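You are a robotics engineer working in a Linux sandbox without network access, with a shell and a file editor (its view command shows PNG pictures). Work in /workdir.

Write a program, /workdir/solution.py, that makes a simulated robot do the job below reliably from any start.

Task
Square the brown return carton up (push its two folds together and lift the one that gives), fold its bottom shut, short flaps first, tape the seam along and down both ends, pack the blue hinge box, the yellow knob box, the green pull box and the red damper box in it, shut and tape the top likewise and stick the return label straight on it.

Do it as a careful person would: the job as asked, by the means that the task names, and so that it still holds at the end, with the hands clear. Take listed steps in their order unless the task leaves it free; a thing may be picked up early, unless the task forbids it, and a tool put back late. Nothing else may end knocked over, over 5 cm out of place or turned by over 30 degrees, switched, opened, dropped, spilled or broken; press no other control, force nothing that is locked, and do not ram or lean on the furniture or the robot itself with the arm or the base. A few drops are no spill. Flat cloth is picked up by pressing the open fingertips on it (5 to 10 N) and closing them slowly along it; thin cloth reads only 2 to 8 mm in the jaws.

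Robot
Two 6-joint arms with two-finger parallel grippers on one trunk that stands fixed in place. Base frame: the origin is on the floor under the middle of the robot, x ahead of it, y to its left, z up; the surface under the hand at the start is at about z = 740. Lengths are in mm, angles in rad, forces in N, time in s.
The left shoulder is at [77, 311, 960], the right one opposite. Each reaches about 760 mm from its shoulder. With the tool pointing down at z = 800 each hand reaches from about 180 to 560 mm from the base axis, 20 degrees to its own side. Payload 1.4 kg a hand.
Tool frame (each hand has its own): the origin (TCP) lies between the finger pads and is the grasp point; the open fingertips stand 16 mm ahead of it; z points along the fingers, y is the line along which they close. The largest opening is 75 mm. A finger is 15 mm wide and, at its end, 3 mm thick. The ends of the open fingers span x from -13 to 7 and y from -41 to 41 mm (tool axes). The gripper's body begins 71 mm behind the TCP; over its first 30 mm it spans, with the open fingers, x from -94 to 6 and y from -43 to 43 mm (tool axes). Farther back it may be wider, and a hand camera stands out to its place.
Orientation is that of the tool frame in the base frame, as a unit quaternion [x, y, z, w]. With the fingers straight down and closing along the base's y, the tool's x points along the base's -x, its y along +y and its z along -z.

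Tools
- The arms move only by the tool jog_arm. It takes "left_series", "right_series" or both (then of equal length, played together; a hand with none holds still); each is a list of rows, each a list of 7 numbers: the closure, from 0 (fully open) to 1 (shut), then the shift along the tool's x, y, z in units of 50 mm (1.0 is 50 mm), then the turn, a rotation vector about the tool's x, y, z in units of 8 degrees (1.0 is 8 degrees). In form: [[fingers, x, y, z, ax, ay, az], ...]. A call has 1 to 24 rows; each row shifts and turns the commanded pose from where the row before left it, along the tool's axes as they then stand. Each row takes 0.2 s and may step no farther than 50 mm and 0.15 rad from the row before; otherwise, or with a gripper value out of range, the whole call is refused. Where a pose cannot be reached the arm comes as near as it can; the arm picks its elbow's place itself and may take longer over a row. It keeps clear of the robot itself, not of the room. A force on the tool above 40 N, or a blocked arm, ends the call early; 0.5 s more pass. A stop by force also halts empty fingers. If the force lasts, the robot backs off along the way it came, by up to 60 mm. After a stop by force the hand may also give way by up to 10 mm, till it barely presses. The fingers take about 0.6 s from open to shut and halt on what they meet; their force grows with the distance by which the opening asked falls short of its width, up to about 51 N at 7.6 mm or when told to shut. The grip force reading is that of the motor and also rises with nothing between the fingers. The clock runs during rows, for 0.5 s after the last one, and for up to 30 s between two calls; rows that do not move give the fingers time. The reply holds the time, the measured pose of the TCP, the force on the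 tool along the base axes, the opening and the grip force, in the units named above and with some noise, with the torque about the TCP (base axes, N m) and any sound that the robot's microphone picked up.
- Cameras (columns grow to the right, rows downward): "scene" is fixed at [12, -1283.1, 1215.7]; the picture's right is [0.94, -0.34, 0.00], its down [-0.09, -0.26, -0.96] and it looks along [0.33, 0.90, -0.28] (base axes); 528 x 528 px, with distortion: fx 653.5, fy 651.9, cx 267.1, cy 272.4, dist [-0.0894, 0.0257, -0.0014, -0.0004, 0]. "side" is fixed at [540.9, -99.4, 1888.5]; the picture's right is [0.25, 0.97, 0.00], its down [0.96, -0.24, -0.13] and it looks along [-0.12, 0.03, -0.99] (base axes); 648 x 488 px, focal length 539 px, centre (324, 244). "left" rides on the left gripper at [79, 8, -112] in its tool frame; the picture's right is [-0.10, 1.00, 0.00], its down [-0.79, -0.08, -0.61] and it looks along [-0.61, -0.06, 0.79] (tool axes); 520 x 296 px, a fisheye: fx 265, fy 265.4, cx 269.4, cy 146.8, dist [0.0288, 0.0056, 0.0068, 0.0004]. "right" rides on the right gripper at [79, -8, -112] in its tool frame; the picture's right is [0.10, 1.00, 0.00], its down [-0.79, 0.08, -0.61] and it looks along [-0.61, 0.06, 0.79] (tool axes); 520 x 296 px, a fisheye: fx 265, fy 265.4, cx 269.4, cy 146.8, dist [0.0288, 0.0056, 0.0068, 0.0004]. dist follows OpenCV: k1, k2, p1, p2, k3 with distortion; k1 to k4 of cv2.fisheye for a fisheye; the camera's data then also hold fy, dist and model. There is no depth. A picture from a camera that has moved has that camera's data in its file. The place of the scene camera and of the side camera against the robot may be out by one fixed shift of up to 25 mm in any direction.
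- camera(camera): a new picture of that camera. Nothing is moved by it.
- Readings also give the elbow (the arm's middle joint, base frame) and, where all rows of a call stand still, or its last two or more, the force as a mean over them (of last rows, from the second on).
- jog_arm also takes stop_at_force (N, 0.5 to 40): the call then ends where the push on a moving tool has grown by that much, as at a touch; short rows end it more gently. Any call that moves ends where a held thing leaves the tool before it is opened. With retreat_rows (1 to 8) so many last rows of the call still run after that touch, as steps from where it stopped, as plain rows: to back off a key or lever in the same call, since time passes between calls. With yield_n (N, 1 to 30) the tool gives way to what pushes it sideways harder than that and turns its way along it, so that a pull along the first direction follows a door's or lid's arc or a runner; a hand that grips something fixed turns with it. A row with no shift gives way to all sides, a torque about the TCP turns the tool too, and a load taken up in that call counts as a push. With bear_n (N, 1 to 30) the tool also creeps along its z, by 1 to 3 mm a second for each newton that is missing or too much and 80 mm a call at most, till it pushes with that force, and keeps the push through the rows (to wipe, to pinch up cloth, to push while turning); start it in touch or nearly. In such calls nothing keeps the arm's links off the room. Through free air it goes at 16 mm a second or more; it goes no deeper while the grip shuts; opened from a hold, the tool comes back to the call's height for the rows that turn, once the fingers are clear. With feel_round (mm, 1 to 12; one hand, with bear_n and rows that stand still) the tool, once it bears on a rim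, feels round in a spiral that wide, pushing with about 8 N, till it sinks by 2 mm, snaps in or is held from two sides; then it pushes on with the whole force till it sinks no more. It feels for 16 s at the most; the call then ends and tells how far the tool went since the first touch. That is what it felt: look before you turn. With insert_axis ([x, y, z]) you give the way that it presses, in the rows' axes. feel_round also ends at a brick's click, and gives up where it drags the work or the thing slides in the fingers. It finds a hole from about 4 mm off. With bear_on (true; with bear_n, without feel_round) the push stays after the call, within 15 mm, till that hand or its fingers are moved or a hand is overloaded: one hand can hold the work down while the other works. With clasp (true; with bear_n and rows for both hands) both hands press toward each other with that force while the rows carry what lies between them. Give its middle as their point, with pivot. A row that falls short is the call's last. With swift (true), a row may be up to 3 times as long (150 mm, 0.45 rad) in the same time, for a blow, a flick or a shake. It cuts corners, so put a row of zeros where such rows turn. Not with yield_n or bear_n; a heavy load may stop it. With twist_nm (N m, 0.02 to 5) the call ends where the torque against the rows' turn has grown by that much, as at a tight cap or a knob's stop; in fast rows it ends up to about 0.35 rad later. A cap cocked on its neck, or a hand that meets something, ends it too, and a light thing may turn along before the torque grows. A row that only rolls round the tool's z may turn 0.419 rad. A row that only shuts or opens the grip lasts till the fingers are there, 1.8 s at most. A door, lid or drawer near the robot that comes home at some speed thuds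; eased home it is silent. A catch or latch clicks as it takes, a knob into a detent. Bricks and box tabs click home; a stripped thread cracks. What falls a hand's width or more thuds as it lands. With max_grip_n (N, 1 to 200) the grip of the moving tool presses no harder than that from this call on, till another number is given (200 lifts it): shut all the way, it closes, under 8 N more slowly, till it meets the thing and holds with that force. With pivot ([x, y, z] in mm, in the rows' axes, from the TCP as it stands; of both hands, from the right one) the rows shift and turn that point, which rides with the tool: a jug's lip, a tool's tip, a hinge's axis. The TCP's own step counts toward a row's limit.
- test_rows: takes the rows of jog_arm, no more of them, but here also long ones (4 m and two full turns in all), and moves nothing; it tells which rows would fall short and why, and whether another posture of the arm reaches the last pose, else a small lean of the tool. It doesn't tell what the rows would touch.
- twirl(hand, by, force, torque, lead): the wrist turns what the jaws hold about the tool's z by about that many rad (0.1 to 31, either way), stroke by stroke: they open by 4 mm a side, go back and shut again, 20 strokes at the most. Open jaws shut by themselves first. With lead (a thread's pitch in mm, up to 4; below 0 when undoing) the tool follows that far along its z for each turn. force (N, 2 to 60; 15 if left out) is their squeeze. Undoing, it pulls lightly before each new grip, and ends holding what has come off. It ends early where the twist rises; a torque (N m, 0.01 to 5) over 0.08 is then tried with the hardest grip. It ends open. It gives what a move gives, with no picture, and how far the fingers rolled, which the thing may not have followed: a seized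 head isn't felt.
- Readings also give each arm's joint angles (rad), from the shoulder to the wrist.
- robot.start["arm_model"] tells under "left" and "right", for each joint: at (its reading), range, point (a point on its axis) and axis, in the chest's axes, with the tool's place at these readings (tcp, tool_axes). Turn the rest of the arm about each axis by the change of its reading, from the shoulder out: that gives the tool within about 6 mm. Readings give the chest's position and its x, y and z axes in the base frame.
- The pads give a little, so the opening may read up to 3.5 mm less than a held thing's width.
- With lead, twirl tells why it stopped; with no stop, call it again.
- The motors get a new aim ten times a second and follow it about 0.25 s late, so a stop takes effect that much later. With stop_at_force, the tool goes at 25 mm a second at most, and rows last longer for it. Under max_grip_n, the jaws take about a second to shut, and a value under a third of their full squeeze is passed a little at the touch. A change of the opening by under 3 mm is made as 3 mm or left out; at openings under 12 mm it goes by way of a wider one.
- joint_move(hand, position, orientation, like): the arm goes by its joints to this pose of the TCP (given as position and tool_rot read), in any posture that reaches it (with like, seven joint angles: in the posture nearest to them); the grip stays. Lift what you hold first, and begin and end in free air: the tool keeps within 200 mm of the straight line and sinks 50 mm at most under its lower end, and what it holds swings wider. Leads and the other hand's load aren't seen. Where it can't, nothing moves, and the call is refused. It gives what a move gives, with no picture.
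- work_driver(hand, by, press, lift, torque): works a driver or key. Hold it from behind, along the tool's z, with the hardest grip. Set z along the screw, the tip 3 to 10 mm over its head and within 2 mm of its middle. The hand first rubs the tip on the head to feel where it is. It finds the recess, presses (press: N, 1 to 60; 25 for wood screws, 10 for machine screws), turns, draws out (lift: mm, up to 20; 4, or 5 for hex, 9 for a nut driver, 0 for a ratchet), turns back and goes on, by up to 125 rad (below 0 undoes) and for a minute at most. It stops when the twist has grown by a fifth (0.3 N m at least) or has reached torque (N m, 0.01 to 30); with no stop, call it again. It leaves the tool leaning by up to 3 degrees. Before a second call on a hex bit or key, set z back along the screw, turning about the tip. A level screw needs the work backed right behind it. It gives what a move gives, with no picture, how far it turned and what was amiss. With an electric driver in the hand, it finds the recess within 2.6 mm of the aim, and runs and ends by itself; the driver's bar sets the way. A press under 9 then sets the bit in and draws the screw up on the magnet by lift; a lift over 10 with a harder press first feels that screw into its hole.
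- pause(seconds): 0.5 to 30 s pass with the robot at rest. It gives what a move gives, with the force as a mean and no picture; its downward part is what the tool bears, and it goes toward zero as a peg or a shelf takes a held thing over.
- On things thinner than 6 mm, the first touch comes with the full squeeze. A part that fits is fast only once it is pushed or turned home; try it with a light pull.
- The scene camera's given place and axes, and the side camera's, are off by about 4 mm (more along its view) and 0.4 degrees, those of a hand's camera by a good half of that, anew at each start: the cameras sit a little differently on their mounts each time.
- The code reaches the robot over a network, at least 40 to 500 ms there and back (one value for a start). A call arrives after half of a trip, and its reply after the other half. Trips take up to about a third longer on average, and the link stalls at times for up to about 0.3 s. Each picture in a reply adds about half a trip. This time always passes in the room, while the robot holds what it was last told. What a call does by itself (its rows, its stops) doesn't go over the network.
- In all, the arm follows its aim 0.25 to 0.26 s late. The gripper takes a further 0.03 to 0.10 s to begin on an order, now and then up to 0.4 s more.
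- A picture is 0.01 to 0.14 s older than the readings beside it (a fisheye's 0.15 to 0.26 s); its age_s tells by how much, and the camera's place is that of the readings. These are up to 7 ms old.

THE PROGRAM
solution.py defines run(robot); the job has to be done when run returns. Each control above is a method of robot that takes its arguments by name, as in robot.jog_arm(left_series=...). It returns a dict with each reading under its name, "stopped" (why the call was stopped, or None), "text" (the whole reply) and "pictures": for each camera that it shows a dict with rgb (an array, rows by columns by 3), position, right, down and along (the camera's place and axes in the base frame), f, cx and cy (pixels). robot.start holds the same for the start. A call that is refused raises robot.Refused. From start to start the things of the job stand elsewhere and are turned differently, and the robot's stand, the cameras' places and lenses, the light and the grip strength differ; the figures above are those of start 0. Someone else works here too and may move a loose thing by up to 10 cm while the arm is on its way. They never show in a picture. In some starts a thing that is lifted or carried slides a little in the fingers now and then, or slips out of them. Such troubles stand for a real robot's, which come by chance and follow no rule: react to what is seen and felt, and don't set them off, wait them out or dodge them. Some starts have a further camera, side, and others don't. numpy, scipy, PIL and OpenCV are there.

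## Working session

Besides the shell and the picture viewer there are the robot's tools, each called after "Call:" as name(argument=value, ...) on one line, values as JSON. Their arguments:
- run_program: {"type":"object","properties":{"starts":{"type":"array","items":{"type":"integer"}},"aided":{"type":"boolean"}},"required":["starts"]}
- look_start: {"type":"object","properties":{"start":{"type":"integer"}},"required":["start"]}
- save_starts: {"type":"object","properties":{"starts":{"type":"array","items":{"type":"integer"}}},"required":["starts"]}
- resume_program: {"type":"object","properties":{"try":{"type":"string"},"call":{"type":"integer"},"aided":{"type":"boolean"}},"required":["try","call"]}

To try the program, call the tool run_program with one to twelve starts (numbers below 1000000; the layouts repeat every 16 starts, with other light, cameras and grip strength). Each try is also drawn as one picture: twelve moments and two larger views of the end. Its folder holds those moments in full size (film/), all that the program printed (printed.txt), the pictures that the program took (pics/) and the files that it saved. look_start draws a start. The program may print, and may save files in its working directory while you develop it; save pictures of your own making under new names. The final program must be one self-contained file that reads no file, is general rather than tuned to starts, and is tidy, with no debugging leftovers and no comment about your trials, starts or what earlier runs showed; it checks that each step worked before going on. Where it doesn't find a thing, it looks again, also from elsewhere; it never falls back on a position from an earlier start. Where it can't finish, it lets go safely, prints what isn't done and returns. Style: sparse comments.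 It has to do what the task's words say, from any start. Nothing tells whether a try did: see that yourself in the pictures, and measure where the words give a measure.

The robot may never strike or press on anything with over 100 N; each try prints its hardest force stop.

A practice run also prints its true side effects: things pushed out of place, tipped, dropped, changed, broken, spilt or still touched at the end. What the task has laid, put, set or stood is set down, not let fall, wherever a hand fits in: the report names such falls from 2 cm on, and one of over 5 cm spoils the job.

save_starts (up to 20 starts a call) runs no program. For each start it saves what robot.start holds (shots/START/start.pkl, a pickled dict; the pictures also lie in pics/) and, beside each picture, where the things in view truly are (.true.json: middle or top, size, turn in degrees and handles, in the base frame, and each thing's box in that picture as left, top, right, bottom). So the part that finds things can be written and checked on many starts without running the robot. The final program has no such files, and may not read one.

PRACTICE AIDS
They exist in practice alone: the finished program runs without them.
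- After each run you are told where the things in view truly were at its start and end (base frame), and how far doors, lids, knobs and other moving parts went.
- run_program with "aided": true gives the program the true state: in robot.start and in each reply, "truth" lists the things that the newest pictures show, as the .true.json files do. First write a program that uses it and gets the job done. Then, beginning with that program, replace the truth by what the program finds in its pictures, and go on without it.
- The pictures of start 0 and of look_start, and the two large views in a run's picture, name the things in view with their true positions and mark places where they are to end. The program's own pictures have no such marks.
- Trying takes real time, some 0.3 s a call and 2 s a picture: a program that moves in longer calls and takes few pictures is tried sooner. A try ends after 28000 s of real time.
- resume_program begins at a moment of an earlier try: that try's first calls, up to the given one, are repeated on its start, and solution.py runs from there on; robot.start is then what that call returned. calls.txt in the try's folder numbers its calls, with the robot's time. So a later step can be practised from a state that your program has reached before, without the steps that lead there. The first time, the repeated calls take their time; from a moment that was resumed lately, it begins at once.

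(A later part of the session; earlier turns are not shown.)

```bash
cd /workdir && cat src/a_geom.py src/b_arm.py src/c_rig.py
```

```text
"""Sets up, packs, tapes and labels the return carton. Lengths in mm, angles in degrees unless they are joints."""
import re
from collections import namedtuple
from functools import cached_property
from heapq import heappop, heappush
from itertools import combinations, islice, product

import cv2
import numpy as np
from scipy.sparse import csr_matrix
from scipy.spatial.distance import cdist
from scipy.spatial.transform import Rotation

X, Y, Z = np.eye(3)
NONE = np.zeros(3)
rad, deg, norm = np.radians, np.degrees, np.linalg.norm


class Trouble(Exception):
    """A step did not go as planned."""


class Miss(Trouble):
    """The hand does not have the thing that it should."""


# ---------------------------------------------------------------- geometry

def vec(*a):
    return np.array(a, float)


def unit(v):
    return v / (norm(v, axis=-1, keepdims=True) + 1e-12)


def sin(a):
    return np.sin(rad(a))


def cos(a):
    return np.cos(rad(a))


def wrap(a, period=360):
    return (a + period / 2) % period - period / 2


def heading(v):
    return deg(np.arctan2(v[1], v[0]))


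def spin(v):
    return Rotation.from_rotvec(v).as_matrix()


def turn(axis, angle):
    return spin(axis * rad(angle))


def rotvec(R):
    return Rotation.from_matrix(R).as_rotvec()


def frame(z, x):
    z = unit(z)
    x = unit(x - z * (z @ x))
    return np.c_[x, np.cross(z, x), z]


def down(yaw=0, lean=0, side=0):
    """Fingers down; lean tips them toward yaw, side to the left of it."""
    return turn(Z, yaw) @ turn(X, side) @ turn(Y, -lean) @ np.diag([-1., 1, -1])


class Place(namedtuple('Place', 'p R')):
    """A frame; calling it turns own coordinates into base coordinates."""

    def __call__(self, *a):
        return self.p + np.asarray(a[0] if len(a) == 1 else a, float) @ self.R.T

    def local(self, points):
        return (points - self.p) @ self.R

    def block(self, low, high):
        low, high = vec(*low), vec(*high)
        return Place(self((low + high) / 2), self.R), (high - low) / 2

    @property
    def yaw(self):
        return heading(self.R[:, 0])


def place(x, y, z, yaw=0):
    return Place(vec(x, y, z), turn(Z, yaw))


def distance(points, block):
    middle, half = block
    d = np.abs(middle.local(points)) - half
    return norm(np.maximum(d, 0), axis=-1) + np.minimum(d.max(-1), 0)


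class Aim(namedtuple('Aim', 'point R at force torque', defaults=(NONE, NONE, NONE))):
    """The tool's point `at` is to be at `point` and exert `force` there."""

    @property
    def tcp(self):
        return self.point - self.R @ self.at

    def by(self, shift):
        return self._replace(point=self.point + shift)

    def back(self, way):
        return self.by(-way * self.R[:, 2])

    def carried(self, old, new):
        return self._replace(point=new(old.local(self.point)), R=new.R @ old.R.T @ self.R)

    def push(self, force, torque=NONE):
        return self._replace(force=force, torque=torque)

    def about(self, at):
        lever = self.R @ (self.at - at)
        return Aim(self.point - lever, self.R, at, self.force, self.torque + np.cross(lever, self.force) / 1000)


def between(a, b, step, swing, n=0):
    a = a.about(b.at)
    r = rotvec(b.R @ a.R.T)
    n = n or int(max(norm(b.point - a.point) / step, deg(norm(r)) / swing, norm(b.force - a.force) / 2) - 1e-6) + 1
    return [Aim(a.point + t * (b.point - a.point), spin(t * r) @ a.R, b.at, a.force + t * (b.force - a.force),
                a.torque + t * (b.torque - a.torque)) for t in np.arange(1, n + 1) / n]


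def shortest(nodes, scale, clear):
    """A way from the first node to the second; scale turns their units into checked steps."""
    cost = cdist(nodes * scale, nodes * scale) + 2
    queue, reached = [(0, 0, [0, 0])], set()
    for _ in range(4000):
        if not queue:
            break
        _, length, path = heappop(queue)
        a, b = path[-2:]
        if b in reached or not clear(np.linspace(nodes[a], nodes[b], int(cost[a, b]))).all():
            continue
        if b == 1:
            return nodes[path[1:]]
        reached.add(b)
        for c in set(range(len(nodes))) - reached:
            heappush(queue, (length + cost[b, c] + cost[c, 1], length + cost[b, c], path + [c]))
    return None


def ramp(*rows, step):
    """Rows filled in so that no column changes by more than its step."""
    rows = vec(*rows)
    return [row for a, b in zip(rows, rows[1:])
            for row in np.linspace(a, b, int(np.max(np.abs(b - a) / step) - 1e-6) + 2)[1:]]


def choose(options, rate, enough, least, what):
    """The first option that is good enough, or else the best."""
    best, mark = None, least
    for option in options:
        value = rate(option)
        if value >= enough:
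            return option
        if value > mark:
            best, mark = option, value
    if best is None:
        raise Trouble(f'no room or reach {what}')
    return best


# ---------------------------------------------------------------- the arms

UPPER, FORE, WRIST, CRANK = 264, 252.2, 74.1, rad(13.76)
ROLL_POINT = vec(-44, 0, -166.3)
RANGE = rad(vec([-148, 173], [-88, 118], [2, 175], [-88, 88], [2, 178], [-118, 118]))
STIFFNESS = vec(80, 80, 80, 10, 10, 10)
BACKLASH = rad(vec(.25, .45, .52, .45, .45, .43))
FLEX = rad(vec(0, .04, .04, .33, .6, 0))
TIP = vec(0, 0, 15)
OPENING = 75
FINGER_ENDS = range(9, 15)
TABLE = 740

Chain = namedtuple('Chain', 'p R points axes')


class Arm:
    def __init__(self, name, reading):
        self.name, self.sign = name, 1 if name == 'left' else -1
        self.base = vec(*reading['chest position']) + vec(60, 300 * self.sign, 0)
        self.lens = vec(79, 8 * self.sign, -112)
        self.closure, self.adrift, self.pull = 0., False, NONE
        self.tune(np.zeros(21))
        self.hold()
        self.read(reading)
        self.rebase()

    def tune(self, faults):
        self.faults = faults
        self.offset, self.mount, self.optics, tilt, shift = np.split(faults, (6, 12, 16, 18))
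        self.seat = Place(self.base + shift, spin(np.r_[tilt, 0]))

    def hold(self, weight=0, centre=NONE, balls=()):
        self.weight, self.centre, self.balls = weight, centre, np.reshape(balls, (-1, 4))
        self.laden = weight > 0

    def read(self, reading):
        key = self.name + '_'
        self.told = Place(vec(*reading[key + 'position']), Rotation.from_quat(reading[key + 'tool_rot']).as_matrix())
        self.told_q = vec(*reading[key + 'joint angles'])[[0, 1, 3, 4, 5, 6]]
        if self.name == 'left':
            self.told_q = self.told_q * vec(-1, 1, 1, 1, -1, -1) + vec(0, 0, 0, 0, np.pi, 0)
        self.opening, self.force = reading[key + 'opening'], vec(*reading[key + 'wrist_force'])

    def rebase(self):
        self.sent, self.aim, self.aim_q, self.play = self.told, Aim(*self.pose), self.q, np.zeros(6)

    def chain(self, q, told=False):
        seat = Place(self.base, np.eye(3)) if told else self.seat
        q, (ahead, left, up) = np.moveaxis(q, -1, 0)[..., None], seat.R.T
        out, across = np.cos(q[0]) * ahead + np.sin(q[0]) * left, np.cos(q[0]) * left - np.sin(q[0]) * ahead
        upper, fore, wrist = (np.sin(a) * out + np.cos(a) * up for a in (q[1], q[1] + q[2] - CRANK, q[1] + q[2] + q[3]))
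        points = np.cumsum([seat.p + 0 * out, 20 * out, UPPER * upper, FORE * fore, WRIST * wrist, 0 * out], 0)
        below = np.cross(across, wrist)
        z, flank = np.sin(q[4]) * wrist + np.cos(q[4]) * across, np.sin(q[4]) * across - np.cos(q[4]) * wrist
        R = np.stack([np.cos(q[5]) * below + np.sin(q[5]) * flank, np.cos(q[5]) * flank - np.sin(q[5]) * below, z], -1)
        axes = np.stack([up + 0 * out, across, across, across, below, z], -2)
        return Chain(points[5] - R @ ROLL_POINT, R, np.moveaxis(points, 0, -2), axes)

    def joints(self, aim):
        w = self.seat.local(aim.tcp + aim.R @ ROLL_POINT)
        q0 = np.arctan2(w[1], w[0])
        c, s = np.cos(q0), np.sin(q0)
        L = vec([c, s, 0], [-s, c, 0], [0, 0, 1]) @ self.seat.R.T @ aim.R
        pitch = np.arctan2(-L[2, 2], L[0, 2])
        out, up = np.hypot(w[0], w[1]) - 20 - WRIST * np.cos(pitch), w[2] + WRIST * np.sin(pitch)
        d = np.hypot(out, up)
        lift, bend = np.arccos(np.clip([(d ** 2 + UPPER ** 2 - FORE ** 2) / (2 * d * UPPER),
                                        (d ** 2 - UPPER ** 2 - FORE ** 2) / (2 * UPPER * FORE)], -1, 1))
        q1, q2 = np.arctan2(out, up) - lift, bend + CRANK
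        below = vec(-np.sin(pitch), 0, -np.cos(pitch)) @ L
        return vec(q0, q1, q2, wrap(pitch + np.pi / 2 - q1 - q2, 2 * np.pi), np.arccos(np.clip(L[1, 2], -1, 1)),
                   np.arctan2(-below[1], below[0]))

    def leeway(self, q):
        """Degrees left to a joint's end, a straight elbow or a locked wrist."""
        q = q - self.offset
        limits = RANGE + rad(vec([0, 0], [0, 0], [20, 0], [0, 0], [6, -6], [0, 0]))
        return deg(np.minimum(q - limits[:, 0], limits[:, 1] - q)).min(-1)

    def reach(self, *aims):
        return min(self.leeway(self.joints(a)) for a in aims)

    def levers(self, chain, point):
        return np.cross(chain.axes, point - chain.points)

    def bearing(self, chain):
        return self.levers(chain, chain.p + chain.R @ self.centre)[:, 2] * self.weight / 1000

    def error(self, q):
        """True joint angles minus the motors' readings."""
        c = self.chain(q)
        links = [((c.points[1] + c.points[2]) / 2, 13.7, 1), ((c.points[2] + c.points[3]) / 2, 9.8, 2),
                 (c.points[4], 4.9, 3), (c.p + c.R @ vec(-45, 0, -100), 8.8, 5)]
        own = sum(self.levers(c, p)[:, 2] * weight * (np.arange(6) <= last) for p, weight, last in links) / 1000
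        return self.offset - FLEX * (own + self.bearing(c))

    @property
    def q(self):
        return self.told_q + self.error(self.told_q)

    @property
    def pose(self):
        told, true = self.chain(self.told_q, True), self.chain(self.q)
        return Place(self.told.p + true.p - told.p, true.R @ told.R.T @ self.told.R)

    def command(self, aim):
        """The motors' pose that brings the soft, slack arm to aim."""
        q = self.joints(aim)
        change = q - self.aim_q
        most = np.maximum(1, np.abs(self.play) - np.abs(change) / rad(3))
        self.play = np.clip(self.play + change / rad(.25), -most, most)
        self.aim, self.aim_q = aim, q
        c = self.chain(q)
        torque = self.levers(c, aim.point) @ aim.force / 1000 + c.axes @ aim.torque + self.bearing(c)
        q = q - self.error(q) + torque / STIFFNESS + BACKLASH * self.play
        return Place(*self.chain(np.clip(q, RANGE[:, 0] + .005, RANGE[:, 1] - .005), True)[:2])

    def compliance(self, point):
        levers = self.levers(self.chain(self.aim_q), point)
        return levers.T @ (levers / STIFFNESS[:, None]) / 1000

    def tipped(self, aim, angle):
        """The aim with the tool tipped away from the shoulder, which spares the wrist."""
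        return aim._replace(R=turn(turn(Z, heading(aim.point - self.base)) @ Y, -angle) @ aim.R)

    def gaze(self, target, way, R):
        """The aim that has target that far from the camera, in the free part of its picture."""
        return Aim(target, R, self.lens + way * vec(-.45, -.045 * self.sign, .89))

    def body(self, q, closure=None):
        """Centres and radii of balls that cover the arm and what it holds."""
        gap = OPENING / 2 * (1 - (self.closure if closure is None else closure))
        finger = [(0, 2, 10, 6), (-3, 3, -4, 10), (-10, 4, -24, 15), (-8, 6, -52, 15), (-34, 6, -52, 18)]
        hand = [(x, s * min(gap + y, 44 - r), z, r) for x, y, z, r in finger for s in (-1, 1)]
        hand += [(x, y, -92, 22) for x in (-15, -44, -73) for y in (-30, 0, 30)]
        hand += [(-44, 0, -128, 38), (-44, 0, -170, 42), (15, 0, -122, 14), (45, 0, -124, 14), (*self.lens - 9 * Z, 22)]
        hand = np.vstack([hand, self.balls])
        c = self.chain(q)
        shoulder, elbow, wrist = (c.points[..., i, :] for i in (1, 2, 3))
        fore = unit(wrist - elbow)
        top = np.cross(fore, c.axes[..., 1, :])
        links = [(shoulder + t * (elbow - shoulder), r) for t, r in ((.4, 36), (.7, 36), (1, 48))]
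        links += [(elbow + a * fore + b * top, r) for a, b, r in ((10, 55, 48), (80, 40, 40), (135, 28, 32),
                                                                  (190, 15, 36), (FORE, 0, 42))]
        links += [(c.points[..., 4, :] - a * c.axes[..., 4, :], r) for a, r in ((0, 42), (60, 38))]
        centres = c.p[..., None, :] + hand[:, :3] @ np.swapaxes(c.R, -1, -2)
        return np.concatenate([np.stack([p for p, _ in links], -2), centres], -2), np.r_[[r for _, r in links], hand[:, 3]]


class Rig:
    """Moves the arms in true coordinates, round what is known of the room."""

    def __init__(self, robot):
        self.robot = robot
        self.arms = self.left, self.right = Arm('left', robot.start), Arm('right', robot.start)
        self.random = np.random.default_rng(0)
        chest = place(*robot.start['chest position'])
        self.room = {'robot': [chest.block((-150, -440, -190), (160, 440, -102)),
                               chest.block((-85, -40, -100), (-5, 40, 700))],
                     'table': [chest.block((160, -900, -400), (1200, 900, TABLE - chest.p[2]))]}

    def other(self, arm):
        return self.right if arm is self.left else self.left

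    def call(self, control, **args):
        try:
            reply = getattr(self.robot, control)(**args)
        except self.robot.Refused as refusal:
            raise Trouble(f'{control} was refused: {refusal}')
        if 'left_position' in reply:
            for arm in self.arms:
                arm.read(reply)
        return reply

    def wait(self, seconds):
        self.call('pause', seconds=seconds)

    def resync(self, arm):
        """After a stop the motors' aim is not known; this sets it to where the arm is."""
        if arm.adrift:
            told = arm.told
            self.call('joint_move', hand=arm.name, position=told.p.tolist(),
                      orientation=Rotation.from_matrix(told.R).as_quat().tolist())
            arm.sent, arm.adrift = told, False

    def play(self, paths, **options):
        """Runs one list of aims for each arm in step with each other."""
        goals = [{arm: arm.command(path[min(i, len(path) - 1)]) for arm, path in paths.items()}
                 for i in range(max(map(len, paths.values())))]
        before = {arm: arm.sent for arm in self.arms}
        while goals:
            series, owed = {arm.name + '_series': [] for arm in goals[0]}, []
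            while goals and len(owed) < 24:
                owed.append(goals)
                steps = {arm: np.r_[arm.sent.local(to.p) / 50, deg(rotvec(arm.sent.R.T @ to.R)) / 8]
                         for arm, to in goals[0].items()}
                n = int(max(max(norm(step[:3]) / .98, norm(step[3:]) / 1.06) for step in steps.values())) + 1
                for arm, step in steps.items():
                    series[arm.name + '_series'].append([arm.closure, *(step / n).tolist()])
                    arm.sent = Place(arm.sent(step[:3] * 50 / n), arm.sent.R @ spin(rad(step[3:] * 8 / n)))
                goals = goals[n == 1:]
            reply = self.call('jog_arm', **series, **options)
            for arm in self.arms:
                if reply['stopped'] or any(k.startswith(arm.name) and 'out of reach' in k for k in reply):
                    arm.sent, arm.adrift = arm.told, True
            if reply['stopped']:
                let_go = re.search(r'row (\d+) \((\w+) hand\): the held thing left', reply['stopped'])
                if let_go and not getattr(self, let_go[2]).laden:
                    for arm in self.arms:
                        self.resync(arm)
                    goals = [{**before, **goal} for goal in owed[int(let_go[1]) - 1]]
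                    continue
                for arm in self.arms:
                    arm.rebase()
                raise (Miss if let_go else Trouble)(reply['stopped'])

    def move(self, paths, step=40, swing=7.5, **options):
        """Straight lines through the aims; several arms reach their aims together."""
        rows = {arm: [] for arm in paths}
        for i in range(max(map(len, paths.values()))):
            legs = {arm: between((rows[arm] or [arm.aim])[-1], path[min(i, len(path) - 1)], step, swing)
                    for arm, path in paths.items()}
            n = max(map(len, legs.values()))
            for arm, leg in legs.items():
                rows[arm] += between((rows[arm] or [arm.aim])[-1], leg[-1], step, swing, n)
        self.play(rows, **options)

    def go(self, arm, *aims, **options):
        self.move({arm: aims}, **options)

    def grip(self, arm, closure, force=200):
        arm.closure = closure
        self.play({arm: [arm.aim]}, max_grip_n=force)

    def miss(self, arm):
        return arm.aim.point - arm.pose(arm.aim.at)

    def settle(self, *arms):
        """Takes up the joints' slack in free air."""
        for _ in range(2):
            off = [arm for arm in arms if norm(self.miss(arm)) > 1.2]
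            for arm in off:
                e = arm.aim_q - arm.q
                more = np.where(e * arm.play > 0, arm.play + e / BACKLASH, np.sign(e) * .8)
                arm.play = np.clip(np.where(np.abs(e) < rad(.08), arm.play, more), -4, 4)
            if off:
                self.play({arm: [arm.aim] for arm in off})

    def follow(self, paths, free=False, gain=.6, most=12):
        """Aim by aim, with a pull that grows against the miss; if free, only across the aim's force."""
        for i in range(max(map(len, paths.values()))):
            aims = {arm: path[min(i, len(path) - 1)] for arm, path in paths.items()}
            across = {arm: np.linalg.svd([aim.force])[2][1:] if free and aim.force.any() else np.eye(3)
                      for arm, aim in aims.items()}
            pull = {arm: axes.T @ axes @ arm.pull for arm, axes in across.items()}
            self.play({arm: [aim.push(aim.force + pull[arm], aim.torque)] for arm, aim in aims.items()})
            for arm, axes in across.items():
                give = axes @ arm.compliance(arm.aim.point) @ axes.T + .3 * np.eye(len(axes))
                force = pull[arm] + gain * axes.T @ np.linalg.solve(give, axes @ self.miss(arm))
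                arm.pull = force * min(1, most / (norm(force) + 1e-9))

    def gaps(self, arm, q, closure=None, skip=(), partner=None):
        """Room left between each ball of the arm and each obstacle; partner lists the other arm's aims."""
        centres, radii = arm.body(q, closure)
        gaps = [distance(centres, block) for name, blocks in self.room.items() if name not in skip for block in blocks]
        shoulder = norm(centres - arm.base, axis=-1) - 65
        shoulder[..., :2] = 1000
        gaps.append(shoulder)
        other = self.other(arm)
        for posture in [other.q] if partner is None else map(other.joints, partner):
            balls, size = other.body(posture)
            gaps.append((cdist(centres.reshape(-1, 3), balls) - size).min(1).reshape(centres.shape[:-1]))
        return np.stack(gaps, -1) - radii[:, None]

    def ease(self, arm, aims, closure=None, skip=(), partner=(), tips=True):
        """Above 0 where all aims are in reach and clear; larger is more comfortable."""
        q = np.array([arm.joints(aim) for aim in aims])
        leeway = arm.leeway(q).min()
        if leeway < 0:
            return leeway - 100
        gaps = self.gaps(arm, q, closure, skip, partner)
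        return min(2 * leeway, (gaps if tips else np.delete(gaps, FINGER_ENDS, 1)).min())

    def route(self, arm, goal, skip):
        ends = np.array([arm.q, goal])
        for margin, count in ((22, 0), (22, 120), (8, 300)):
            need = self.gaps(arm, ends, skip=skip).min(0)
            need = np.minimum(need, np.r_[[margin] * (need.shape[1] - 1), margin + 25]) - 3

            def clear(q):
                return (self.gaps(arm, q, skip=skip) > need).all((-1, -2))

            nodes = [arm.joints(Aim(*arm.chain(q)[:2]).back(back).by(up * Z))
                     for q in ends for back, up in product((0, 50, 110), (0, 60, 140))]
            spread = self.random.choice([.1, .25, .5], (count, 1)) * vec(1, .7, .7, 1.2, 1.2, 1)
            mixed = ends[0] + np.clip(self.random.uniform(-.4, 1.4, (count, 1)), 0, 1) * (goal - ends[0])
            nodes = np.vstack([nodes, mixed + spread * self.random.normal(size=(count, 6))])
            nodes = np.vstack([ends, nodes[(arm.leeway(nodes) > 2) & clear(nodes)]])
            path = shortest(nodes, vec(2, 2, 1.5, 1, 1, .7) / .07, clear)
            if path is not None:
                return path
        raise Trouble(f'the {arm.name} arm finds no free way')

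    def travel(self, arm, aim, closure=None, skip=(), pace=1., tries=3):
        """Through free air to aim, by whatever way is clear."""
        if arm.reach(aim) < -2:
            raise Trouble(f'a place is out of the {arm.name} arm\'s reach')
        if arm.adrift:
            self.resync(arm)
            arm.rebase()
        arm.closure, arm.pull = arm.closure if closure is None else closure, NONE
        path, rows = self.route(arm, arm.joints(aim), skip), []
        for a, b in zip(path, path[1:]):
            c = arm.chain(np.linspace(a, b, 21))
            rate = max(norm(np.diff(c.p, axis=0), axis=1).max() / 46,
                       norm(np.diff(c.R, axis=0), axis=(1, 2)).max() / .195, np.abs(b - a).max() / 5)
            c = arm.chain(np.linspace(a, b, int(20 * rate / pace) + 2))
            rows += [Aim(p, R) for p, R in zip(c.p, c.R)][0 if rows else 1:]
        try:
            self.play({arm: rows[:-1] + [aim]})
        except Trouble as trouble:
            if isinstance(trouble, Miss) or tries == 1 or norm(arm.force) > 15:
                raise
            self.travel(arm, aim, closure, skip, pace / 2, tries - 1)
```

```bash
cd /workdir && cat src/d_sight.py src/e_things.py
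```

```text
# ---------------------------------------------------------------- the hand cameras

TONES = vec([1 / 3, 1, 0], [1 / 3, -1, 1], [1 / 3, 0, -1])


class View:
    """A hand camera's picture; the arm's calibration tells where it was taken from."""

    def __init__(self, arm, other, picture):
        self.arm, self.rgb, self.cast = arm, picture['rgb'], NONE
        self.focal, self.centre = vec(picture['f'], picture['fy']), vec(picture['cx'], picture['cy'])
        angles = np.linspace(0, 1.4, 300)
        self.fisheye = angles, angles * (1 + angles[:, None] ** vec(2, 4, 6, 8) @ picture['dist'])
        axes = Rotation.from_matrix(np.c_[picture['right'], picture['down'], picture['along']]).as_matrix()
        self.mount = Place(arm.told.local(picture['position']), arm.told.R.T @ axes)
        chain, tool = arm.chain(arm.q), arm.pose
        self.q, self.slack = arm.q - arm.offset, (tool.p - chain.p, chain.R.T @ tool.R)
        self.locate()
        self.free = self.past_arms = np.ones(self.rgb.shape[:2], np.uint8)
        for body in (arm, other):
            for ball, radius in zip(*body.body(body.q, 1 - body.opening / OPENING)):
                way = norm(ball - self.eye.p)
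                if way > radius + 8 and self.eye.local(ball)[2] > .2 * way:
                    cv2.circle(self.free, self.project(ball).astype(int).tolist(),
                               int(1.1 * self.focal[0] * np.arcsin(radius / way)), 0, -1)

    def locate(self):
        p, R = self.arm.chain(self.q + self.arm.offset)[:2]
        tool = Place(p + self.slack[0], R @ self.slack[1])
        self.eye = Place(tool(self.mount.p + self.arm.mount[:3]), tool.R @ spin(self.arm.mount[3:]) @ self.mount.R)

    def hide(self, blocks):
        self.free = self.past_arms.copy()
        for middle, half in blocks:
            points = middle(RIMS @ solid(-half, half)).reshape(-1, 3)
            points = points[unit(self.eye.local(points))[:, 2] > .2]
            if len(points):
                cv2.fillConvexPoly(self.free, cv2.convexHull(self.project(points).astype(np.int32)), 0)

    @cached_property
    def tone(self):
        """Logarithms of brightness, red over green and green over blue."""
        return (np.log(cv2.GaussianBlur(self.rgb + np.float32(12), (0, 0), .6)) @ TONES).astype(np.float32)

    def sample(self, image, pixels):
        """The image's values at the pixels, and whether these are in plain view."""
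        pixels = pixels.astype(np.float32)
        return cv2.remap(image, pixels, None, cv2.INTER_LINEAR), cv2.remap(self.free, pixels, None, cv2.INTER_NEAREST) > 0

    def sees(self, point):
        return self.sample(self.free, self.project(point)[None, None])[1].item()

    def bent(self):
        angles, radii = self.fisheye
        return angles, radii * (1 + self.arm.optics[0] + self.arm.optics[1] * angles ** 2)

    def project(self, points):
        d = self.eye.local(points)
        radius = np.interp(np.arctan2(norm(d[..., :2], axis=-1), d[..., 2]), *self.bent())
        return unit(d[..., :2]) * radius[..., None] * self.focal + self.centre + self.arm.optics[2:]

    def rays(self, pixels):
        u = (pixels - self.centre - self.arm.optics[2:]) / self.focal
        angle = np.interp(norm(u, axis=-1), *self.bent()[::-1])[..., None]
        return np.concatenate([unit(u) * np.sin(angle), np.cos(angle)], -1) @ self.eye.R.T


def match(views):
    """Features of all views in one list, and pairs of them that look alike."""
    sift, pixels, looks, pairs = cv2.SIFT_create(900, contrastThreshold=.02, enable_precise_upscale=True), [], [], []
    for view in views:
        keys, d = sift.detectAndCompute(cv2.cvtColor(view.rgb, cv2.COLOR_RGB2GRAY), view.free)
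        pixels.append(np.reshape([key.pt for key in keys], (-1, 2)))
        looks.append(np.sqrt(d / d.sum(1, keepdims=True)) if len(keys) > 8 else None)
    first = np.cumsum([0] + [len(p) for p in pixels])
    for i, j in combinations([i for i, d in enumerate(looks) if d is not None], 2):
        unlike = 1 - looks[i] @ looks[j].T
        best, rows = np.argpartition(unlike, 1, axis=1)[:, :2], np.arange(len(unlike))
        good = (unlike[rows, best[:, 0]] < .6 * unlike[rows, best[:, 1]]) & (unlike.argmin(0)[best[:, 0]] == rows)
        if good.sum() >= 8:
            pairs += list(np.c_[first[i] + rows[good], first[j] + best[good, 0]])
    return pixels, np.reshape(pairs, (-1, 2))


FAULTS = np.r_[rad([.7, .35, .3, 3, 2, 2.2]), [2.2] * 3, [.004] * 3, .005, .005, 2, 2, .0035, .0035, 10, 6, 6]
JITTER = rad(vec(.12, .05, .05, .06, .08, .05))


def calibrate(arms, views):
    """Finds the faults of joints, cameras and shoulders for which the views agree; gives the points they agree on."""
    pixels, pairs = match(views)
    owner, size = np.repeat(np.arange(len(views)), [len(p) for p in pixels]), len(FAULTS)
    share = np.c_[np.kron([[view.arm is arm for arm in arms] for view in views], np.diag(FAULTS)),
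                  np.kron(np.eye(len(views)), np.eye(size, 6) * JITTER)]
    columns = (owner[pairs][..., None] * size + np.arange(size)).ravel()

    def lines(faults):
        found = []
        for view, own, spots in zip(views, faults.reshape(-1, size), pixels):
            view.arm.tune(own)
            view.locate()
            found.append(np.stack(np.broadcast_arrays(view.eye.p, view.rays(spots))))
        return np.hstack(found)[:, pairs.T].swapaxes(0, 1)

    def error(a, b):
        across = np.cross(a[0] - b[0], a[1])
        return 265 * (across * b[1]).sum(1) / np.hypot(norm(across, axis=1), norm(np.cross(a[0] - b[0], b[1]), axis=1))

    x = np.zeros(share.shape[1])
    for scale in (25, 15, 8, 4, 2, 1, .7, .7):
        a, b = lines(share @ x)
        e = error(a, b)
        moved = [lines(share @ x + np.tile(d, len(views))) for d in np.diag(FAULTS) / 1000]
        slope = (np.array([(error(c, b), error(a, d)) for c, d in moved]).T - e[:, None, None]) * 1000 / FAULTS
        slope = csr_matrix((slope.ravel(), columns, np.arange(len(e) + 1) * 2 * size), (len(e), len(share)))
        for _ in range(4):
            weighed = slope.T.multiply(1 / ((1 + (e / scale) ** 2) * .7 * scale) ** 2).tocsr()
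            step = np.linalg.solve(share.T @ (weighed @ slope) @ share + np.eye(len(x)), share.T @ (weighed @ e) + x)
            x, e = x - step, e - slope @ (share @ step)
    a, b = lines(share @ x)
    for arm, own in zip(arms, x[:2 * size].reshape(2, -1)):
        arm.tune(own * FAULTS)
    normal = np.cross(a[1], b[1])
    way = (np.cross(b[0] - a[0], b[1]) * normal).sum(1) / ((normal ** 2).sum(1) + 1e-9)
    return (a[0] + way[:, None] * a[1])[(np.abs(error(a, b)) < .7) & (norm(normal, axis=1) > .25)]


# Shapes are stacks of plates, each given by a corner and its two neighbours.

STEPS = (np.arange(6) + .5) / 6
CORNERS = vec([1, 0, 0], [0, 1, 0], [-1, 1, 1], [0, 0, 1])
SIDES = np.roll(CORNERS, -1, 0) - CORNERS
RIMS = (CORNERS[:, None] + STEPS[:, None] * SIDES[:, None]).reshape(-1, 3)


def plate(corner, u, v):
    return vec(*corner) + vec(NONE, u, v)


def solid(low, high):
    size = np.diag(np.subtract(high, low))
    return np.array([plate(corner, way * size[i - 1], way * size[i - 2]) for corner, way in ((low, 1), (high, -1))
                     for i in range(3)])


def depth(eye, rays, plates):
    """How far each ray runs until it meets a plate."""
    u, v = plates[:, 1] - plates[:, 0], plates[:, 2] - plates[:, 0]
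    into = np.linalg.inv(np.stack([u, v, np.cross(u, v)], 1))
    start, way = (eye - plates[:, 0])[:, None] @ into, rays @ into
    run = -start[..., 2] / (way[..., 2] + 1e-18)
    inside = (np.abs(start + run[..., None] * way - .5)[..., :2].max(-1) <= .5) & (run > 0)
    return np.where(inside, run, np.inf).min(0)


class Edges:
    """The contrast that the views show across the outline of shape(x), by the offset from it in pixels."""

    def __init__(self, views, shape, x, contrast, offsets, creases=0):
        plates = shape(x)
        points = (RIMS @ np.array([plates] + [shape(x + .1 * d) for d in np.eye(len(x))])).reshape(len(x) + 1, -1, 3)
        along = np.repeat(SIDES @ plates, len(STEPS), 1).reshape(-1, 3)
        found = [(0 * offsets[None], 0 * x[None], vec(.3), [True])]
        for view in views:
            eye, pixels = view.eye.p, view.project(points)
            normal = unit(view.project(points[0] + .01 * along) - pixels[0])[:, ::-1] * (1, -1)
            before, after = (depth(eye, view.rays(pixels[0] + side * normal), plates) for side in (-1, 1))
            sign, way = np.isfinite(before) * 1. - np.isfinite(after), norm(points[0] - eye, axis=1)
            inner = (sign == 0) & (np.minimum(before, after) > way - 8) & (creases > 0)
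            use = ((sign != 0) | inner) & view.sample(view.free, pixels[:1])[1][0]
            if not use.any():
                continue
            (a, a_seen), (b, b_seen) = (view.sample(view.tone, pixels[0, use, None] + (offsets[:, None] + side)
                                                    * normal[use, None]) for side in (-1, 1))
            outline = np.tanh(np.maximum(sign[use, None] * ((a - b) @ contrast), 0))
            crease = creases * np.tanh(5 * np.abs(a - b)[..., 0])
            found.append((np.where(inner[use, None], crease, outline) * a_seen * b_seen,
                          (10 * (pixels[1:] - pixels[0]) * normal).sum(-1).T[use],
                          np.minimum(norm(along[use], axis=1) / way[use], .25), sign[use] != 0))
        self.offsets = offsets
        self.strength, self.slope, self.weight, self.outer = map(np.concatenate, zip(*found))

    def scores(self, changes, blur):
        smooth = cv2.blur(self.strength, (blur, 1))
        at = np.interp(changes @ self.slope.T, self.offsets, np.arange(len(self.offsets))).round().astype(int)
        return smooth[np.arange(len(smooth)), at] @ self.weight / self.weight.sum()

    def draw(self, change, stray, spread, widths):
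        """Draws the change on to the nearest edges, in ever narrower windows."""
        for width in widths:
            off = self.offsets - (self.slope @ change)[:, None]
            pull = self.strength ** 2 * np.exp(-.5 * (off / width) ** 2)
            weighed = self.slope.T * (8 * self.weight * pull.max(1) / width)
            change = change + np.linalg.solve(weighed @ self.slope + np.diag(spread ** -2.), weighed @ (
                (pull * off).sum(1) / (pull.sum(1) + 1e-9)) - (stray + change) / spread ** 2)
        return change


def fit(views, shape, starts, spread, contrast, **options):
    """The x near one of the starts that lays shape(x) on the views' edges, and the share of its outline that shows."""
    spread = vec(*spread)
    grid = vec(*product(*[np.linspace(-s, s, n) for s, n in zip(spread, (13, 13, 9))]))
    grid = np.pad(grid, ((0, 0), (0, len(spread) - 3)))

    def rough(start):
        scores = Edges(views, shape, start, contrast, np.arange(-50., 51), **options).scores(grid, 5)
        return scores.max(), start + grid[scores.argmax()]

    def fine(x):
        mean = x
        for widths in ((5, 5, 4, 4, 3, 3), (3, 2.5, 2, 2, 2, 2), (2, 1.5, 1.5, 1.5, 1.5, 1.5)):
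            edges = Edges(views, shape, x, contrast, np.arange(-12, 12.1, .5), **options)
            x = x + edges.draw(0 * x, x - mean, spread, widths)
        edges = Edges(views, shape, x, contrast, vec(-1, 0, 1), **options)
        return np.average(edges.strength.max(1), weights=edges.weight * edges.outer), x

    best = sorted((rough(vec(*start)) for start in starts), key=lambda found: -found[0])[:3]
    return max((fine(x) for _, x in best), key=lambda found: found[0])[::-1]


GRID = np.stack(np.mgrid[60:1100:4, -860:860:4, :1], -1)[:, :, 0].astype(float)


def mosaic(views, z, likeness):
    """A map of likeness(tone) at height z over the table."""
    points, total, weights = GRID + (TABLE + z) * Z, 0, 1e-3
    for view in views:
        values, seen = view.sample(likeness(view.tone - view.cast).astype(np.float32), view.project(points))
        way = view.eye.p - points
        weight = seen * (way[..., 2] * 400 / (way ** 2).sum(-1)) ** 3
        total, weights = total + weight * values, weights + weight
    return (total / weights).astype(np.float32)


def whiten(views):
    """Gives each view the tone that the bare table has in it."""
    points = GRID[60:190:3, 100:340:3] + TABLE * Z
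    tones = np.ma.masked_invalid([np.where(seen[..., None], tone, np.nan)
                                  for tone, seen in (view.sample(view.tone, view.project(points)) for view in views)])
    tones, casts = tones.reshape(len(views), -1, 3), np.zeros((len(views), 1, 3))
    for _ in range(3):
        common = np.ma.median(tones - casts, 0)
        bare = (common[:, 0] > np.ma.median(common[:, 0])).filled(False)
        casts = np.ma.median((tones - common)[:, bare], 1, keepdims=True).filled(0)
    for view, cast in zip(views, casts[:, 0] + np.ma.median(common[bare], 0).filled(0)):
        view.cast = cast


def spotted(chart, plates, yaws):
    """The likeliest places of the shape on a map: for each, x, y and yaw at all yaws, the best first, and a score."""
    size, scores = int(norm(plates[..., :2], axis=-1).max() / 3) + 14, []
    for yaw in yaws:
        stamp = np.zeros((2 * size + 1,) * 2, np.float32)
        for corners in CORNERS @ place(0, 0, 0, yaw)(plates):
            cv2.fillConvexPoly(stamp, (corners[:, 1::-1] / 4 + size).round().astype(np.int32), 1)
        scores.append(cv2.filter2D(chart, -1, stamp - cv2.GaussianBlur(stamp, (0, 0), 4), borderType=cv2.BORDER_CONSTANT))
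    scores, points = np.reshape(scores, (len(yaws), -1)), GRID.reshape(-1, 3)[:, :2]
    while True:
        near = norm(points - points[scores.max(0).argmax()], axis=1) < 60
        starts = np.c_[points[near][scores[:, near].argmax(1)], yaws]
        yield starts[np.argsort(-scores[:, near].max(1))], max(scores.max(), 1e-6)
        scores[:, near] = -np.inf


# ---------------------------------------------------------------- the things

CARD, FLAP, WALL = 3.5, 76, 101
HALF_W, HALF_L, LEGS, BASE = 78.5, 113.5, FLAP + WALL, WALL + CARD
BOXES = {'green': vec(125, 40, 30), 'blue': vec(100, 55, 38), 'red': vec(70, 45, 28), 'yellow': vec(75, 50, 38)}
FAR, LEFT, NEAR, RIGHT = 0, 90, 180, 270
ROLLER, ROLLER_RADIUS, GUN_WEIGHT, GUN_HEIGHT = vec(141, -50, 0), 12, 5.2, TABLE + 29
GUN_BALLS = vec(*[(x, -17, 0, 22) for x in (-135, -105, -75, -45, -20)], (37, 9, 0, 56), (95, -20, -3, 27),
                (118, -30, 0, 26), (141, -50, 0, 16))


def like(tone, weights):
    return lambda t: np.exp(-(t - tone) ** 2 @ vec(*weights))


def hue(u, v):
    def likeness(t):
        strength = np.clip(4 * (t[..., 1:] @ (u, v) - 1.5 * np.abs(t[..., 1:] @ (v, -u)) - .08), 0, 1)
        return strength * np.clip(2 * t[..., 0] + 3.2, 0, 1) ** 2
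    return likeness


def disc(centre, radius):
    strip = plate((-radius * cos(15), -radius * sin(15), 0), 2 * radius * cos(15) * X, 2 * radius * sin(15) * Y)
    return np.array([place(*centre, yaw)(strip) for yaw in range(0, 180, 30)])


def border(size, width):
    return np.array([plate(s * size / 2, -s * size[i] * np.eye(3)[i], -s * width * np.eye(3)[1 - i])
                     for i, s in product((0, 1), (-1, 1))])


# A thing's shape in its own frame, that frame's height, and how it shows on a map and at its edges.
Look = namedtuple('Look', 'plates z stamp level likeness contrast yaws tries')


def box_look(size, u, v):
    u, v = unit(vec(u, v))
    return Look(solid(-size / 2, size / 2), size[2] / 2, border(size, 4), size[2], hue(u, v), vec(0, u, v) * 5,
                range(0, 180, 15), 12)


FLAT = np.vstack([solid((-111, -123, 4), (35, 123, 9.5)), solid((45, -126.5, 8), (261, 126.5, 12)),
                  solid((-111, -126.5, 0), (110, 126.5, 3.5)), solid((110, -123, 2), (261, 123, 7))])
RED_PARTS = np.vstack([solid((-150, -26.7, -14), (-24, -8.4, 15.4)), disc((37, 9.2, 24), 37)])
LABEL_WHITE = plate((-38, -57, 0), 76 * X, 95.6 * Y)[None]
BROWN, ON_WOOD = like((-.32, .11, .2), (15, 150, 80)), vec(-2, 3, 3)
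LOOKS = {'gun': Look(RED_PARTS, 29, RED_PARTS, 50, hue(.97, -.24), vec(0, 3, -3), range(0, 360, 5), 3),
         'carton': Look(FLAT, 0, FLAT[:12], 8, BROWN, ON_WOOD, range(0, 360, 3), 1),
         'feeder': Look(solid((-57.4, -49.2, 0), (59.4, 56.8, 73)), 0, border(vec(124, 124, 0), 18), 70,
                        lambda t: np.clip(-2 * t[..., 0] - 1.2, 0, 1) * (t[..., 1] < .05), vec(-1.5, -1, -1),
                        range(-130, -45, 10), 9),
         'green': box_look(BOXES['green'], -1, .5), 'blue': box_look(BOXES['blue'], -.67, -.75),
         'red': box_look(BOXES['red'], 1, -.25), 'yellow': box_look(BOXES['yellow'], .03, 1.1)}


def flap(rim, side, angle):
    """The frame on a flap's hinge: x is its outward normal, z runs to its edge."""
    R = rim.R @ turn(Z, side)
    return Place(rim.p + R @ (vec(HALF_L - CARD, 0, -CARD) if side % 180 else vec(HALF_W - CARD, 0, 0)),
                 R @ turn(Y, -angle))


def shell(x, height, lying):
    """The squared carton's plates; x holds x, y, yaw, its shear and the angles of its upper flaps."""
    plates = [plate((-HALF_W, -HALF_L, 0), 2 * HALF_W * X, 2 * HALF_L * Y)] if height == BASE else []
    for side, angle in zip((FAR, LEFT, NEAR, RIGHT), x[4:]):
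        out, half = (HALF_L, HALF_W) if side % 180 else (HALF_W, HALF_L)
        plates.append(place(0, 0, 0, side)(plate((out, -half, 0), 2 * half * Y, height * Z)))
        plates.append(flap(place(0, 0, height), side, angle)(plate((CARD, 4 - half, 0), 2 * (half - 4) * Y, FLAP * Z)))
    plates = np.array(plates) @ vec([cos(x[3]), sin(x[3]), 0], Y, Z)
    if lying:
        plates = plates @ turn(Y, 90) + vec((height + FLAP) / 2, 0, HALF_W * cos(x[3]))
    return place(x[0], x[1], TABLE, x[2])(plates)


class GunGrip:
    """A grip on the handle of the lying gun, with the camera toward its nose or its tail."""

    def __init__(self, along, lean, to_nose):
        self.tool = Place(vec(along, -17, -7), down(180 * to_nose, lean))
        self.roller = self.tool.local(ROLLER)
        self.load = GUN_WEIGHT, self.tool.local(vec(-6, -10, 0)), np.c_[self.tool.local(GUN_BALLS[:, :3]), GUN_BALLS[:, 3]]

    def on(self, gun):
        return Aim(gun(self.tool.p), gun.R @ self.tool.R)

    def rolling(self, top, y, z, steep, facing=0, force=0):
        """The roller at y, z over the seam; it presses down, or to the right as facing grows."""
        R = top.R @ turn(Z, -90) @ turn(Y, steep) @ turn(X, 90) @ self.tool.R
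        return Aim(top(0, y, z), R, self.roller, top.R @ vec(0, -sin(facing), -cos(facing)) * force)


TAPING = GunGrip(-56, 4, True)
```

```bash
cd /workdir && cat src/g_eyes.py
```

```text
class Eyes(Rig):
    """Finds the things and keeps track of them."""

    doubted = NONE

    def rest(self, *arms):
        for arm in arms:
            aim = Aim(vec(270, 460 * arm.sign, 980), down(35 * arm.sign, 15))
            if norm(arm.pose.p - aim.point) > 30:
                self.travel(arm, aim)

    def look(self, arm):
        self.wait(.5)
        return View(arm, self.other(arm), self.call('camera', camera=arm.name)['pictures'][arm.name])

    def outlooks(self, arm, target, near, far, closure, steep=0):
        """Some comfortable aims from which the camera sees target, looking down at least so steeply."""
        aims = (arm.gaze(target, way, down(heading(target - arm.base) + yaw, lean, side))
                for way, yaw, lean, side in self.random.uniform((near, -75, -25, -35), (far, 75, 55, 35), (400, 4)))
        aims = (aim for aim in aims if -aim.R[2] @ unit(aim.at - arm.lens) > sin(steep))
        return list(islice((aim for aim in aims if self.ease(arm, [aim], closure, partner=None) > 20), 12))

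    def tour(self, arm, aims, closure):
        views = []
        while aims:
            self.travel(arm, aims.pop(np.argmin([norm(arm.joints(aim) - arm.q) for aim in aims])), closure)
            views.append(self.look(arm))
        return views

    def sweep(self, arm, rounds):
        """Views of the arm's side of the table, from postures that differ as much as they can."""
        aims, postures = [], [arm.q]
        for x, y in [*product((330, 520, 720), (-40, 250, 520))] * rounds:
            options = self.outlooks(arm, vec(x, y * arm.sign, TABLE + 30), 280, 480, 1)
            if options:
                aims.append(max(options, key=lambda aim: norm(arm.joints(aim) - postures, axis=1).min()))
                postures.append(arm.joints(aims[-1]))
        views = self.tour(arm, aims, 1)
        self.rest(arm)
        return views

    def circle(self, arm, target, count, near=260, far=380, steep=0):
        """Views of target from directions that differ as much as they can."""
        options = self.outlooks(arm, target, near, far, 0, steep)
        ways, picked = np.array([aim.R @ unit(aim.at - arm.lens) for aim in options]), []
        for _ in options[:count]:
            picked.append(cdist(ways, np.vstack([ways[picked], ways.mean(0)])).min(1).argmax())
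        return self.tour(arm, [options[i] for i in picked], 0)

    def each(self, arms, gather):
        views = []
        for arm in arms:
            if len(arms) > 1:
                self.rest(self.other(arm))
            views += gather(arm)
        return views

    def inside_table(self, points):
        return -distance(points * (1, 1, 0), self.table.block((-340, -600, -2000), (340, 600, 2000)))

    def blocks(self, *skip):
        return [block for name, blocks in self.room.items() if name not in ('table', 'robot', *skip) for block in blocks]

    def enter(self, name, spot):
        self.places[name] = spot
        if name in BOXES:
            corners = [(-BOXES[name] / 2, BOXES[name] / 2)]
        else:
            corners = {'carton': [((-112, -128, 0), (262, 128, 12))], 'feeder': [((-60, -84, 0), (60, 58, 77))],
                       'gun': [((-153, -29, -29), (-15, -5, 20)), ((-18, -46, -29), (92, 63, 29)),
                               ((92, -62, -29), (153, 0, 29))]}[name]
        self.room[name] = [spot.block(*pair) for pair in corners]

    def showing(self, views, name, middle):
        """The best views of the thing's middle, with what stands in front of it masked."""
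        def shows(view):
            foot = view.eye.p * (1, 1, 0) + middle * Z
            view.hide([b for b in self.blocks(name, 'unseen', 'work') if distance(foot, b) < norm(foot - middle) - 30])
            return view.sees(middle)

        views = sorted(views, key=lambda view: norm(view.eye.p - middle) ** 2 / max((view.eye.p - middle)[2], 1))
        return list(islice(filter(shows, views), 12)) or views

    def refine(self, views, name, starts, rise=1):
        """The thing's place near one of the starts, and how well it fits."""
        look = LOOKS[name]
        middle = vec(*starts[0][:2], TABLE + 20)
        x, quality = fit(self.showing(views, name, middle), lambda x: place(x[0], x[1], TABLE + look.z + x[3], x[2])(look.plates),
                         [(*start, 0) for start in starts], (15, 15, 10, rise), look.contrast)
        return place(x[0], x[1], TABLE + look.z + x[3] * (rise > 1), x[2]), quality

    def search(self, views, name, rise=1):
        look = LOOKS[name]
        for view in views:
            view.hide(self.blocks(name, 'unseen', 'work') + self.room['robot'][:1])
        chart = mosaic(views, look.level, look.likeness) * (self.inside_table(GRID) > -20)
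        found = [(self.refine(views, name, starts[:look.tries], rise), score)
                 for starts, score in islice(spotted(chart, look.stamp, look.yaws), 3)]
        return max(found, key=lambda f: f[0][1] * f[1] ** .5)[0]

    def judge(self, views, name):
        whiten(views)
        old = self.places[name]
        return max(self.search(views, name), self.refine(views, name, [(*old.p[:2], old.yaw)]), key=lambda found: found[1])

    def find(self, name, *arms):
        """Looks at the thing from near by, and from farther round if it does not show."""
        look = LOOKS[name]
        middle = self.places[name]((look.plates.min((0, 1)) + look.plates.max((0, 1))) / 2)
        for gather in (lambda arm: self.circle(arm, middle, 4 // len(arms)), lambda arm: self.circle(arm, middle, 5, 380, 480),
                       lambda arm: self.sweep(arm, 1)):
            self.views = self.each(arms, gather)
            spot, quality = self.judge(self.views, name)
            self.report(name, self.views, spot, quality)
            if quality > .4:
                self.enter(name, spot)
                return spot
        raise Trouble(f'the {name} is not to be seen')

    def check_stayed(self, name, *arms):
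        """Checks in the hands' present pictures that the thing lies where it was found, unless that was found twice."""
        old, views = self.places[name], [self.look(arm) for arm in arms]
        spot, quality = self.refine(views, name, [(*old.p[:2], old.yaw)])
        self.report(name + ' hover', views, spot, quality)
        if quality > .4 and norm(spot.p - old.p) < 10:
            return spot
        if norm(old.p - self.doubted) > 6:
            self.doubted = old.p
            raise Miss(f'the {name} has moved')
        return old

    def handle(self, arm, name, work):
        """Does the work, and begins it anew whenever the thing is missed or slips away."""
        for _ in range(6):
            try:
                return work()
            except Miss as miss:
                self.note('MISS', miss)
                if name not in self.room:
                    old = self.places[name]
                    self.enter(name, Place(vec(*arm.pose(arm.centre)[:2], old.p[2]), old.R))
                arm.hold()
                self.grip(arm, 0)
                self.go(arm, arm.aim.push(NONE).by(max(TABLE + 110 - arm.aim.point[2], 0) * Z), step=20)
        raise Trouble(f'the {name} cannot be kept in the hand')

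    def find_card(self, points):
        """The instruction card is the plane that most of the high points lie in."""
        points = points[(points[:, 2] > TABLE + 85) & (self.inside_table(points) > -60)]
        for width in (60, 25, 12, 8):
            middle = np.median(points, 0)
            normal = np.linalg.eigh(np.cov(points.T))[1][:, 0]
            points = points[np.abs((points - middle) @ normal) < width]
        card = Place(middle, frame(normal * np.sign(normal[0]), Z))
        low, high = np.percentile(card.local(points), (.5, 99.5), axis=0)
        self.room['card'] = [card.block((low[0] - 130, low[1] - 40, -3), (high[0] + 25, high[1] + 40, 150))]

    def survey(self):
        """Calibrates the arms and finds everything on the table."""
        floor = place(0, 0, TABLE)
        self.room['unseen'] = [floor.block((160, -900, 0), (1200, 900, 110)), floor.block((560, -900, 0), (1200, 900, 320))]
        self.rest(self.right, self.left)
        views = self.sweep(self.left, 2) + self.sweep(self.right, 2)
        self.take_stock(views)
        self.dump("survey", views)

    def take_stock(self, views):
        points = calibrate(self.arms, views)
        whiten(views)
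        wood = mosaic(views, 0, like(NONE, (30, 150, 150)))
        x, y, yaw = next(spotted(wood, plate((-340, -600, 0), 680 * X, 1200 * Y)[None], range(-15, 16)))[0][0]
        self.table, self.places, self.qualities = place(x, y, 0, yaw), {}, []
        low = np.mean([TABLE + LOOKS[name].z - self.search(views, name, 6)[0].p[2] for name in ('gun', 'carton')])
        self.level(views, place(0, 0, low))
        self.find_card(points + low * Z)
        for name in LOOKS:
            spot, quality = self.search(views, name, 3)
            self.qualities.append(quality)
            self.enter(name, spot)
        feet = np.array([spot.p - LOOKS[name].z * Z for name, spot in self.places.items()])
        middle = feet.mean(0)
        slope = np.linalg.lstsq(np.vstack([(feet - middle)[:, :2], 100 * np.eye(2)]), np.r_[(feet - middle)[:, 2], 0, 0], rcond=None)[0]
        R = spin(vec(-slope[1], slope[0], 0))
        self.level(views, Place(vec(*middle[:2], TABLE) - R @ middle, R))
        for name, spot in self.places.items():
            self.enter(name, self.refine(views, name, [(*spot.p[:2], spot.yaw)])[0])
        del self.room['unseen']

    def level(self, views, change):
        for view in views:
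            view.eye = Place(change(view.eye.p), change.R @ view.eye.R)
        for arm in self.arms:
            arm.tune(np.r_[arm.faults[:16], rotvec(change.R @ arm.seat.R)[:2], change(arm.seat.p) - arm.base])
            arm.aim, arm.aim_q = Aim(*arm.pose), arm.q

    def carton_lies(self, lying, length):
        self.carton = lying
        half = (length + FLAP) / 2
        self.room['carton'] = [lying.block((-half, -HALF_L, 0), (half, HALF_L, 2 * HALF_W))]

    def carton_stands(self, spot, height, flaps):
        self.carton = spot
        self.room['carton'] = [spot.block((-HALF_W, -HALF_L, 0), (HALF_W, HALF_L, height + flaps))]

    def fit_shell(self, views, height, lying, shorts, longs):
        """The squared carton's x, y, yaw, shear and flap angles, and how well they fit."""
        old = self.carton
        views = self.showing(views, 'carton', old(0, 0, 80 if lying else height - 40))

        def best(starts):
            return fit(views, lambda x: shell(x, height, lying), starts, (30, 30, 9, 4, 8, 8, 8, 8), ON_WOOD, creases=.6)

        x = best([(*old(*shift, 0)[:2], old.yaw, 0, *(longs[0], shorts[0]) * 2) for shift in product(range(-100, 101, 50), repeat=2)])[0]
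        return best([(*x[:4], *angles) for angles in product(longs, shorts, repeat=2)])

    def sight_carton(self, height, lying, shorts=(0,), longs=(0,)):
        """Looks at the squared carton from both sides; shorts and longs are likely angles of its upper flaps."""
        middle = self.carton(0, 0, 80 if lying else height - 40)
        for count, near, steep in ((3, 370, 40), (4, 400, 30), (5, 320, 20)):
            self.views = self.each(self.arms, lambda arm: self.circle(arm, middle, count, near, near + 110, steep))
            x, quality = self.fit_shell(self.views, height, lying, shorts, longs)
            self.report_shell(self.views, x, quality, height, lying, shorts, longs)
            if quality > .45:
                self.shear, self.flaps = x[3], x[4:]
                return place(x[0], x[1], TABLE, x[2])
        raise Trouble('the carton is not to be seen')

    def find_lying(self, length):
        self.carton_lies(self.sight_carton(length, True), length)

    def find_rim(self, height, shorts=(0,), longs=(0,)):
        self.carton_stands(self.sight_carton(height, False, shorts, longs), height, FLAP * cos(self.flaps.min()) + 4)

    def rim(self, height):
        return Place(self.carton(0, 0, height), self.carton.R)

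    def tape_shown(self, height):
        """The share of the seam and of either end on which the last views show tape."""
        top, shares = self.rim(height + CARD), []
        for normal, start, end in ((Z, -105 * Y, 105 * Y), *[(s * Y, vec(0, s * HALF_L, -10), vec(0, s * HALF_L, -36)) for s in (-1, 1)]):
            points = top(np.linspace(start, end, 20)[:, None] + np.outer((-58, -8, 8, 58), X))
            shown, covered = np.zeros((2, len(points)), bool)
            for view in self.views:
                tone, seen = view.sample(view.tone, view.project(points))
                orange, seen = tone @ (0, 1, 1), seen.all(1) & (unit(view.eye.p - points[:, 0]) @ top.R @ normal > .25)
                shown |= seen
                covered |= seen & (orange[:, 1:3].min(1) - orange[:, ::3].mean(1) > .14)
            shares.append((covered | ~shown).mean())
        self.note('tape', I(100 * vec(*shares)))
        return min(shares)

    def find_label(self, views, spot, droop=0):
        """The label's middle and heading near spot, or None."""
        def shape(x):
            return Place(vec(x[0], x[1], x[3]), turn(Z, x[2]) @ turn(X, -x[4]) @ turn(Y, x[5]))(LABEL_WHITE)

        for view in views:
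            view.hide([])
        x, quality = fit(views, shape, [(*spot.p[:2], spot.yaw, spot.p[2], droop, 0)],
                         (20, 20, 9, *((6, 6, 3) if droop else (1.5, .5, .5))), vec(2, -1, -2))
        self.report_label(views, x, quality)
        return place(x[0], x[1], x[3], x[2]) if quality > .4 else None
```

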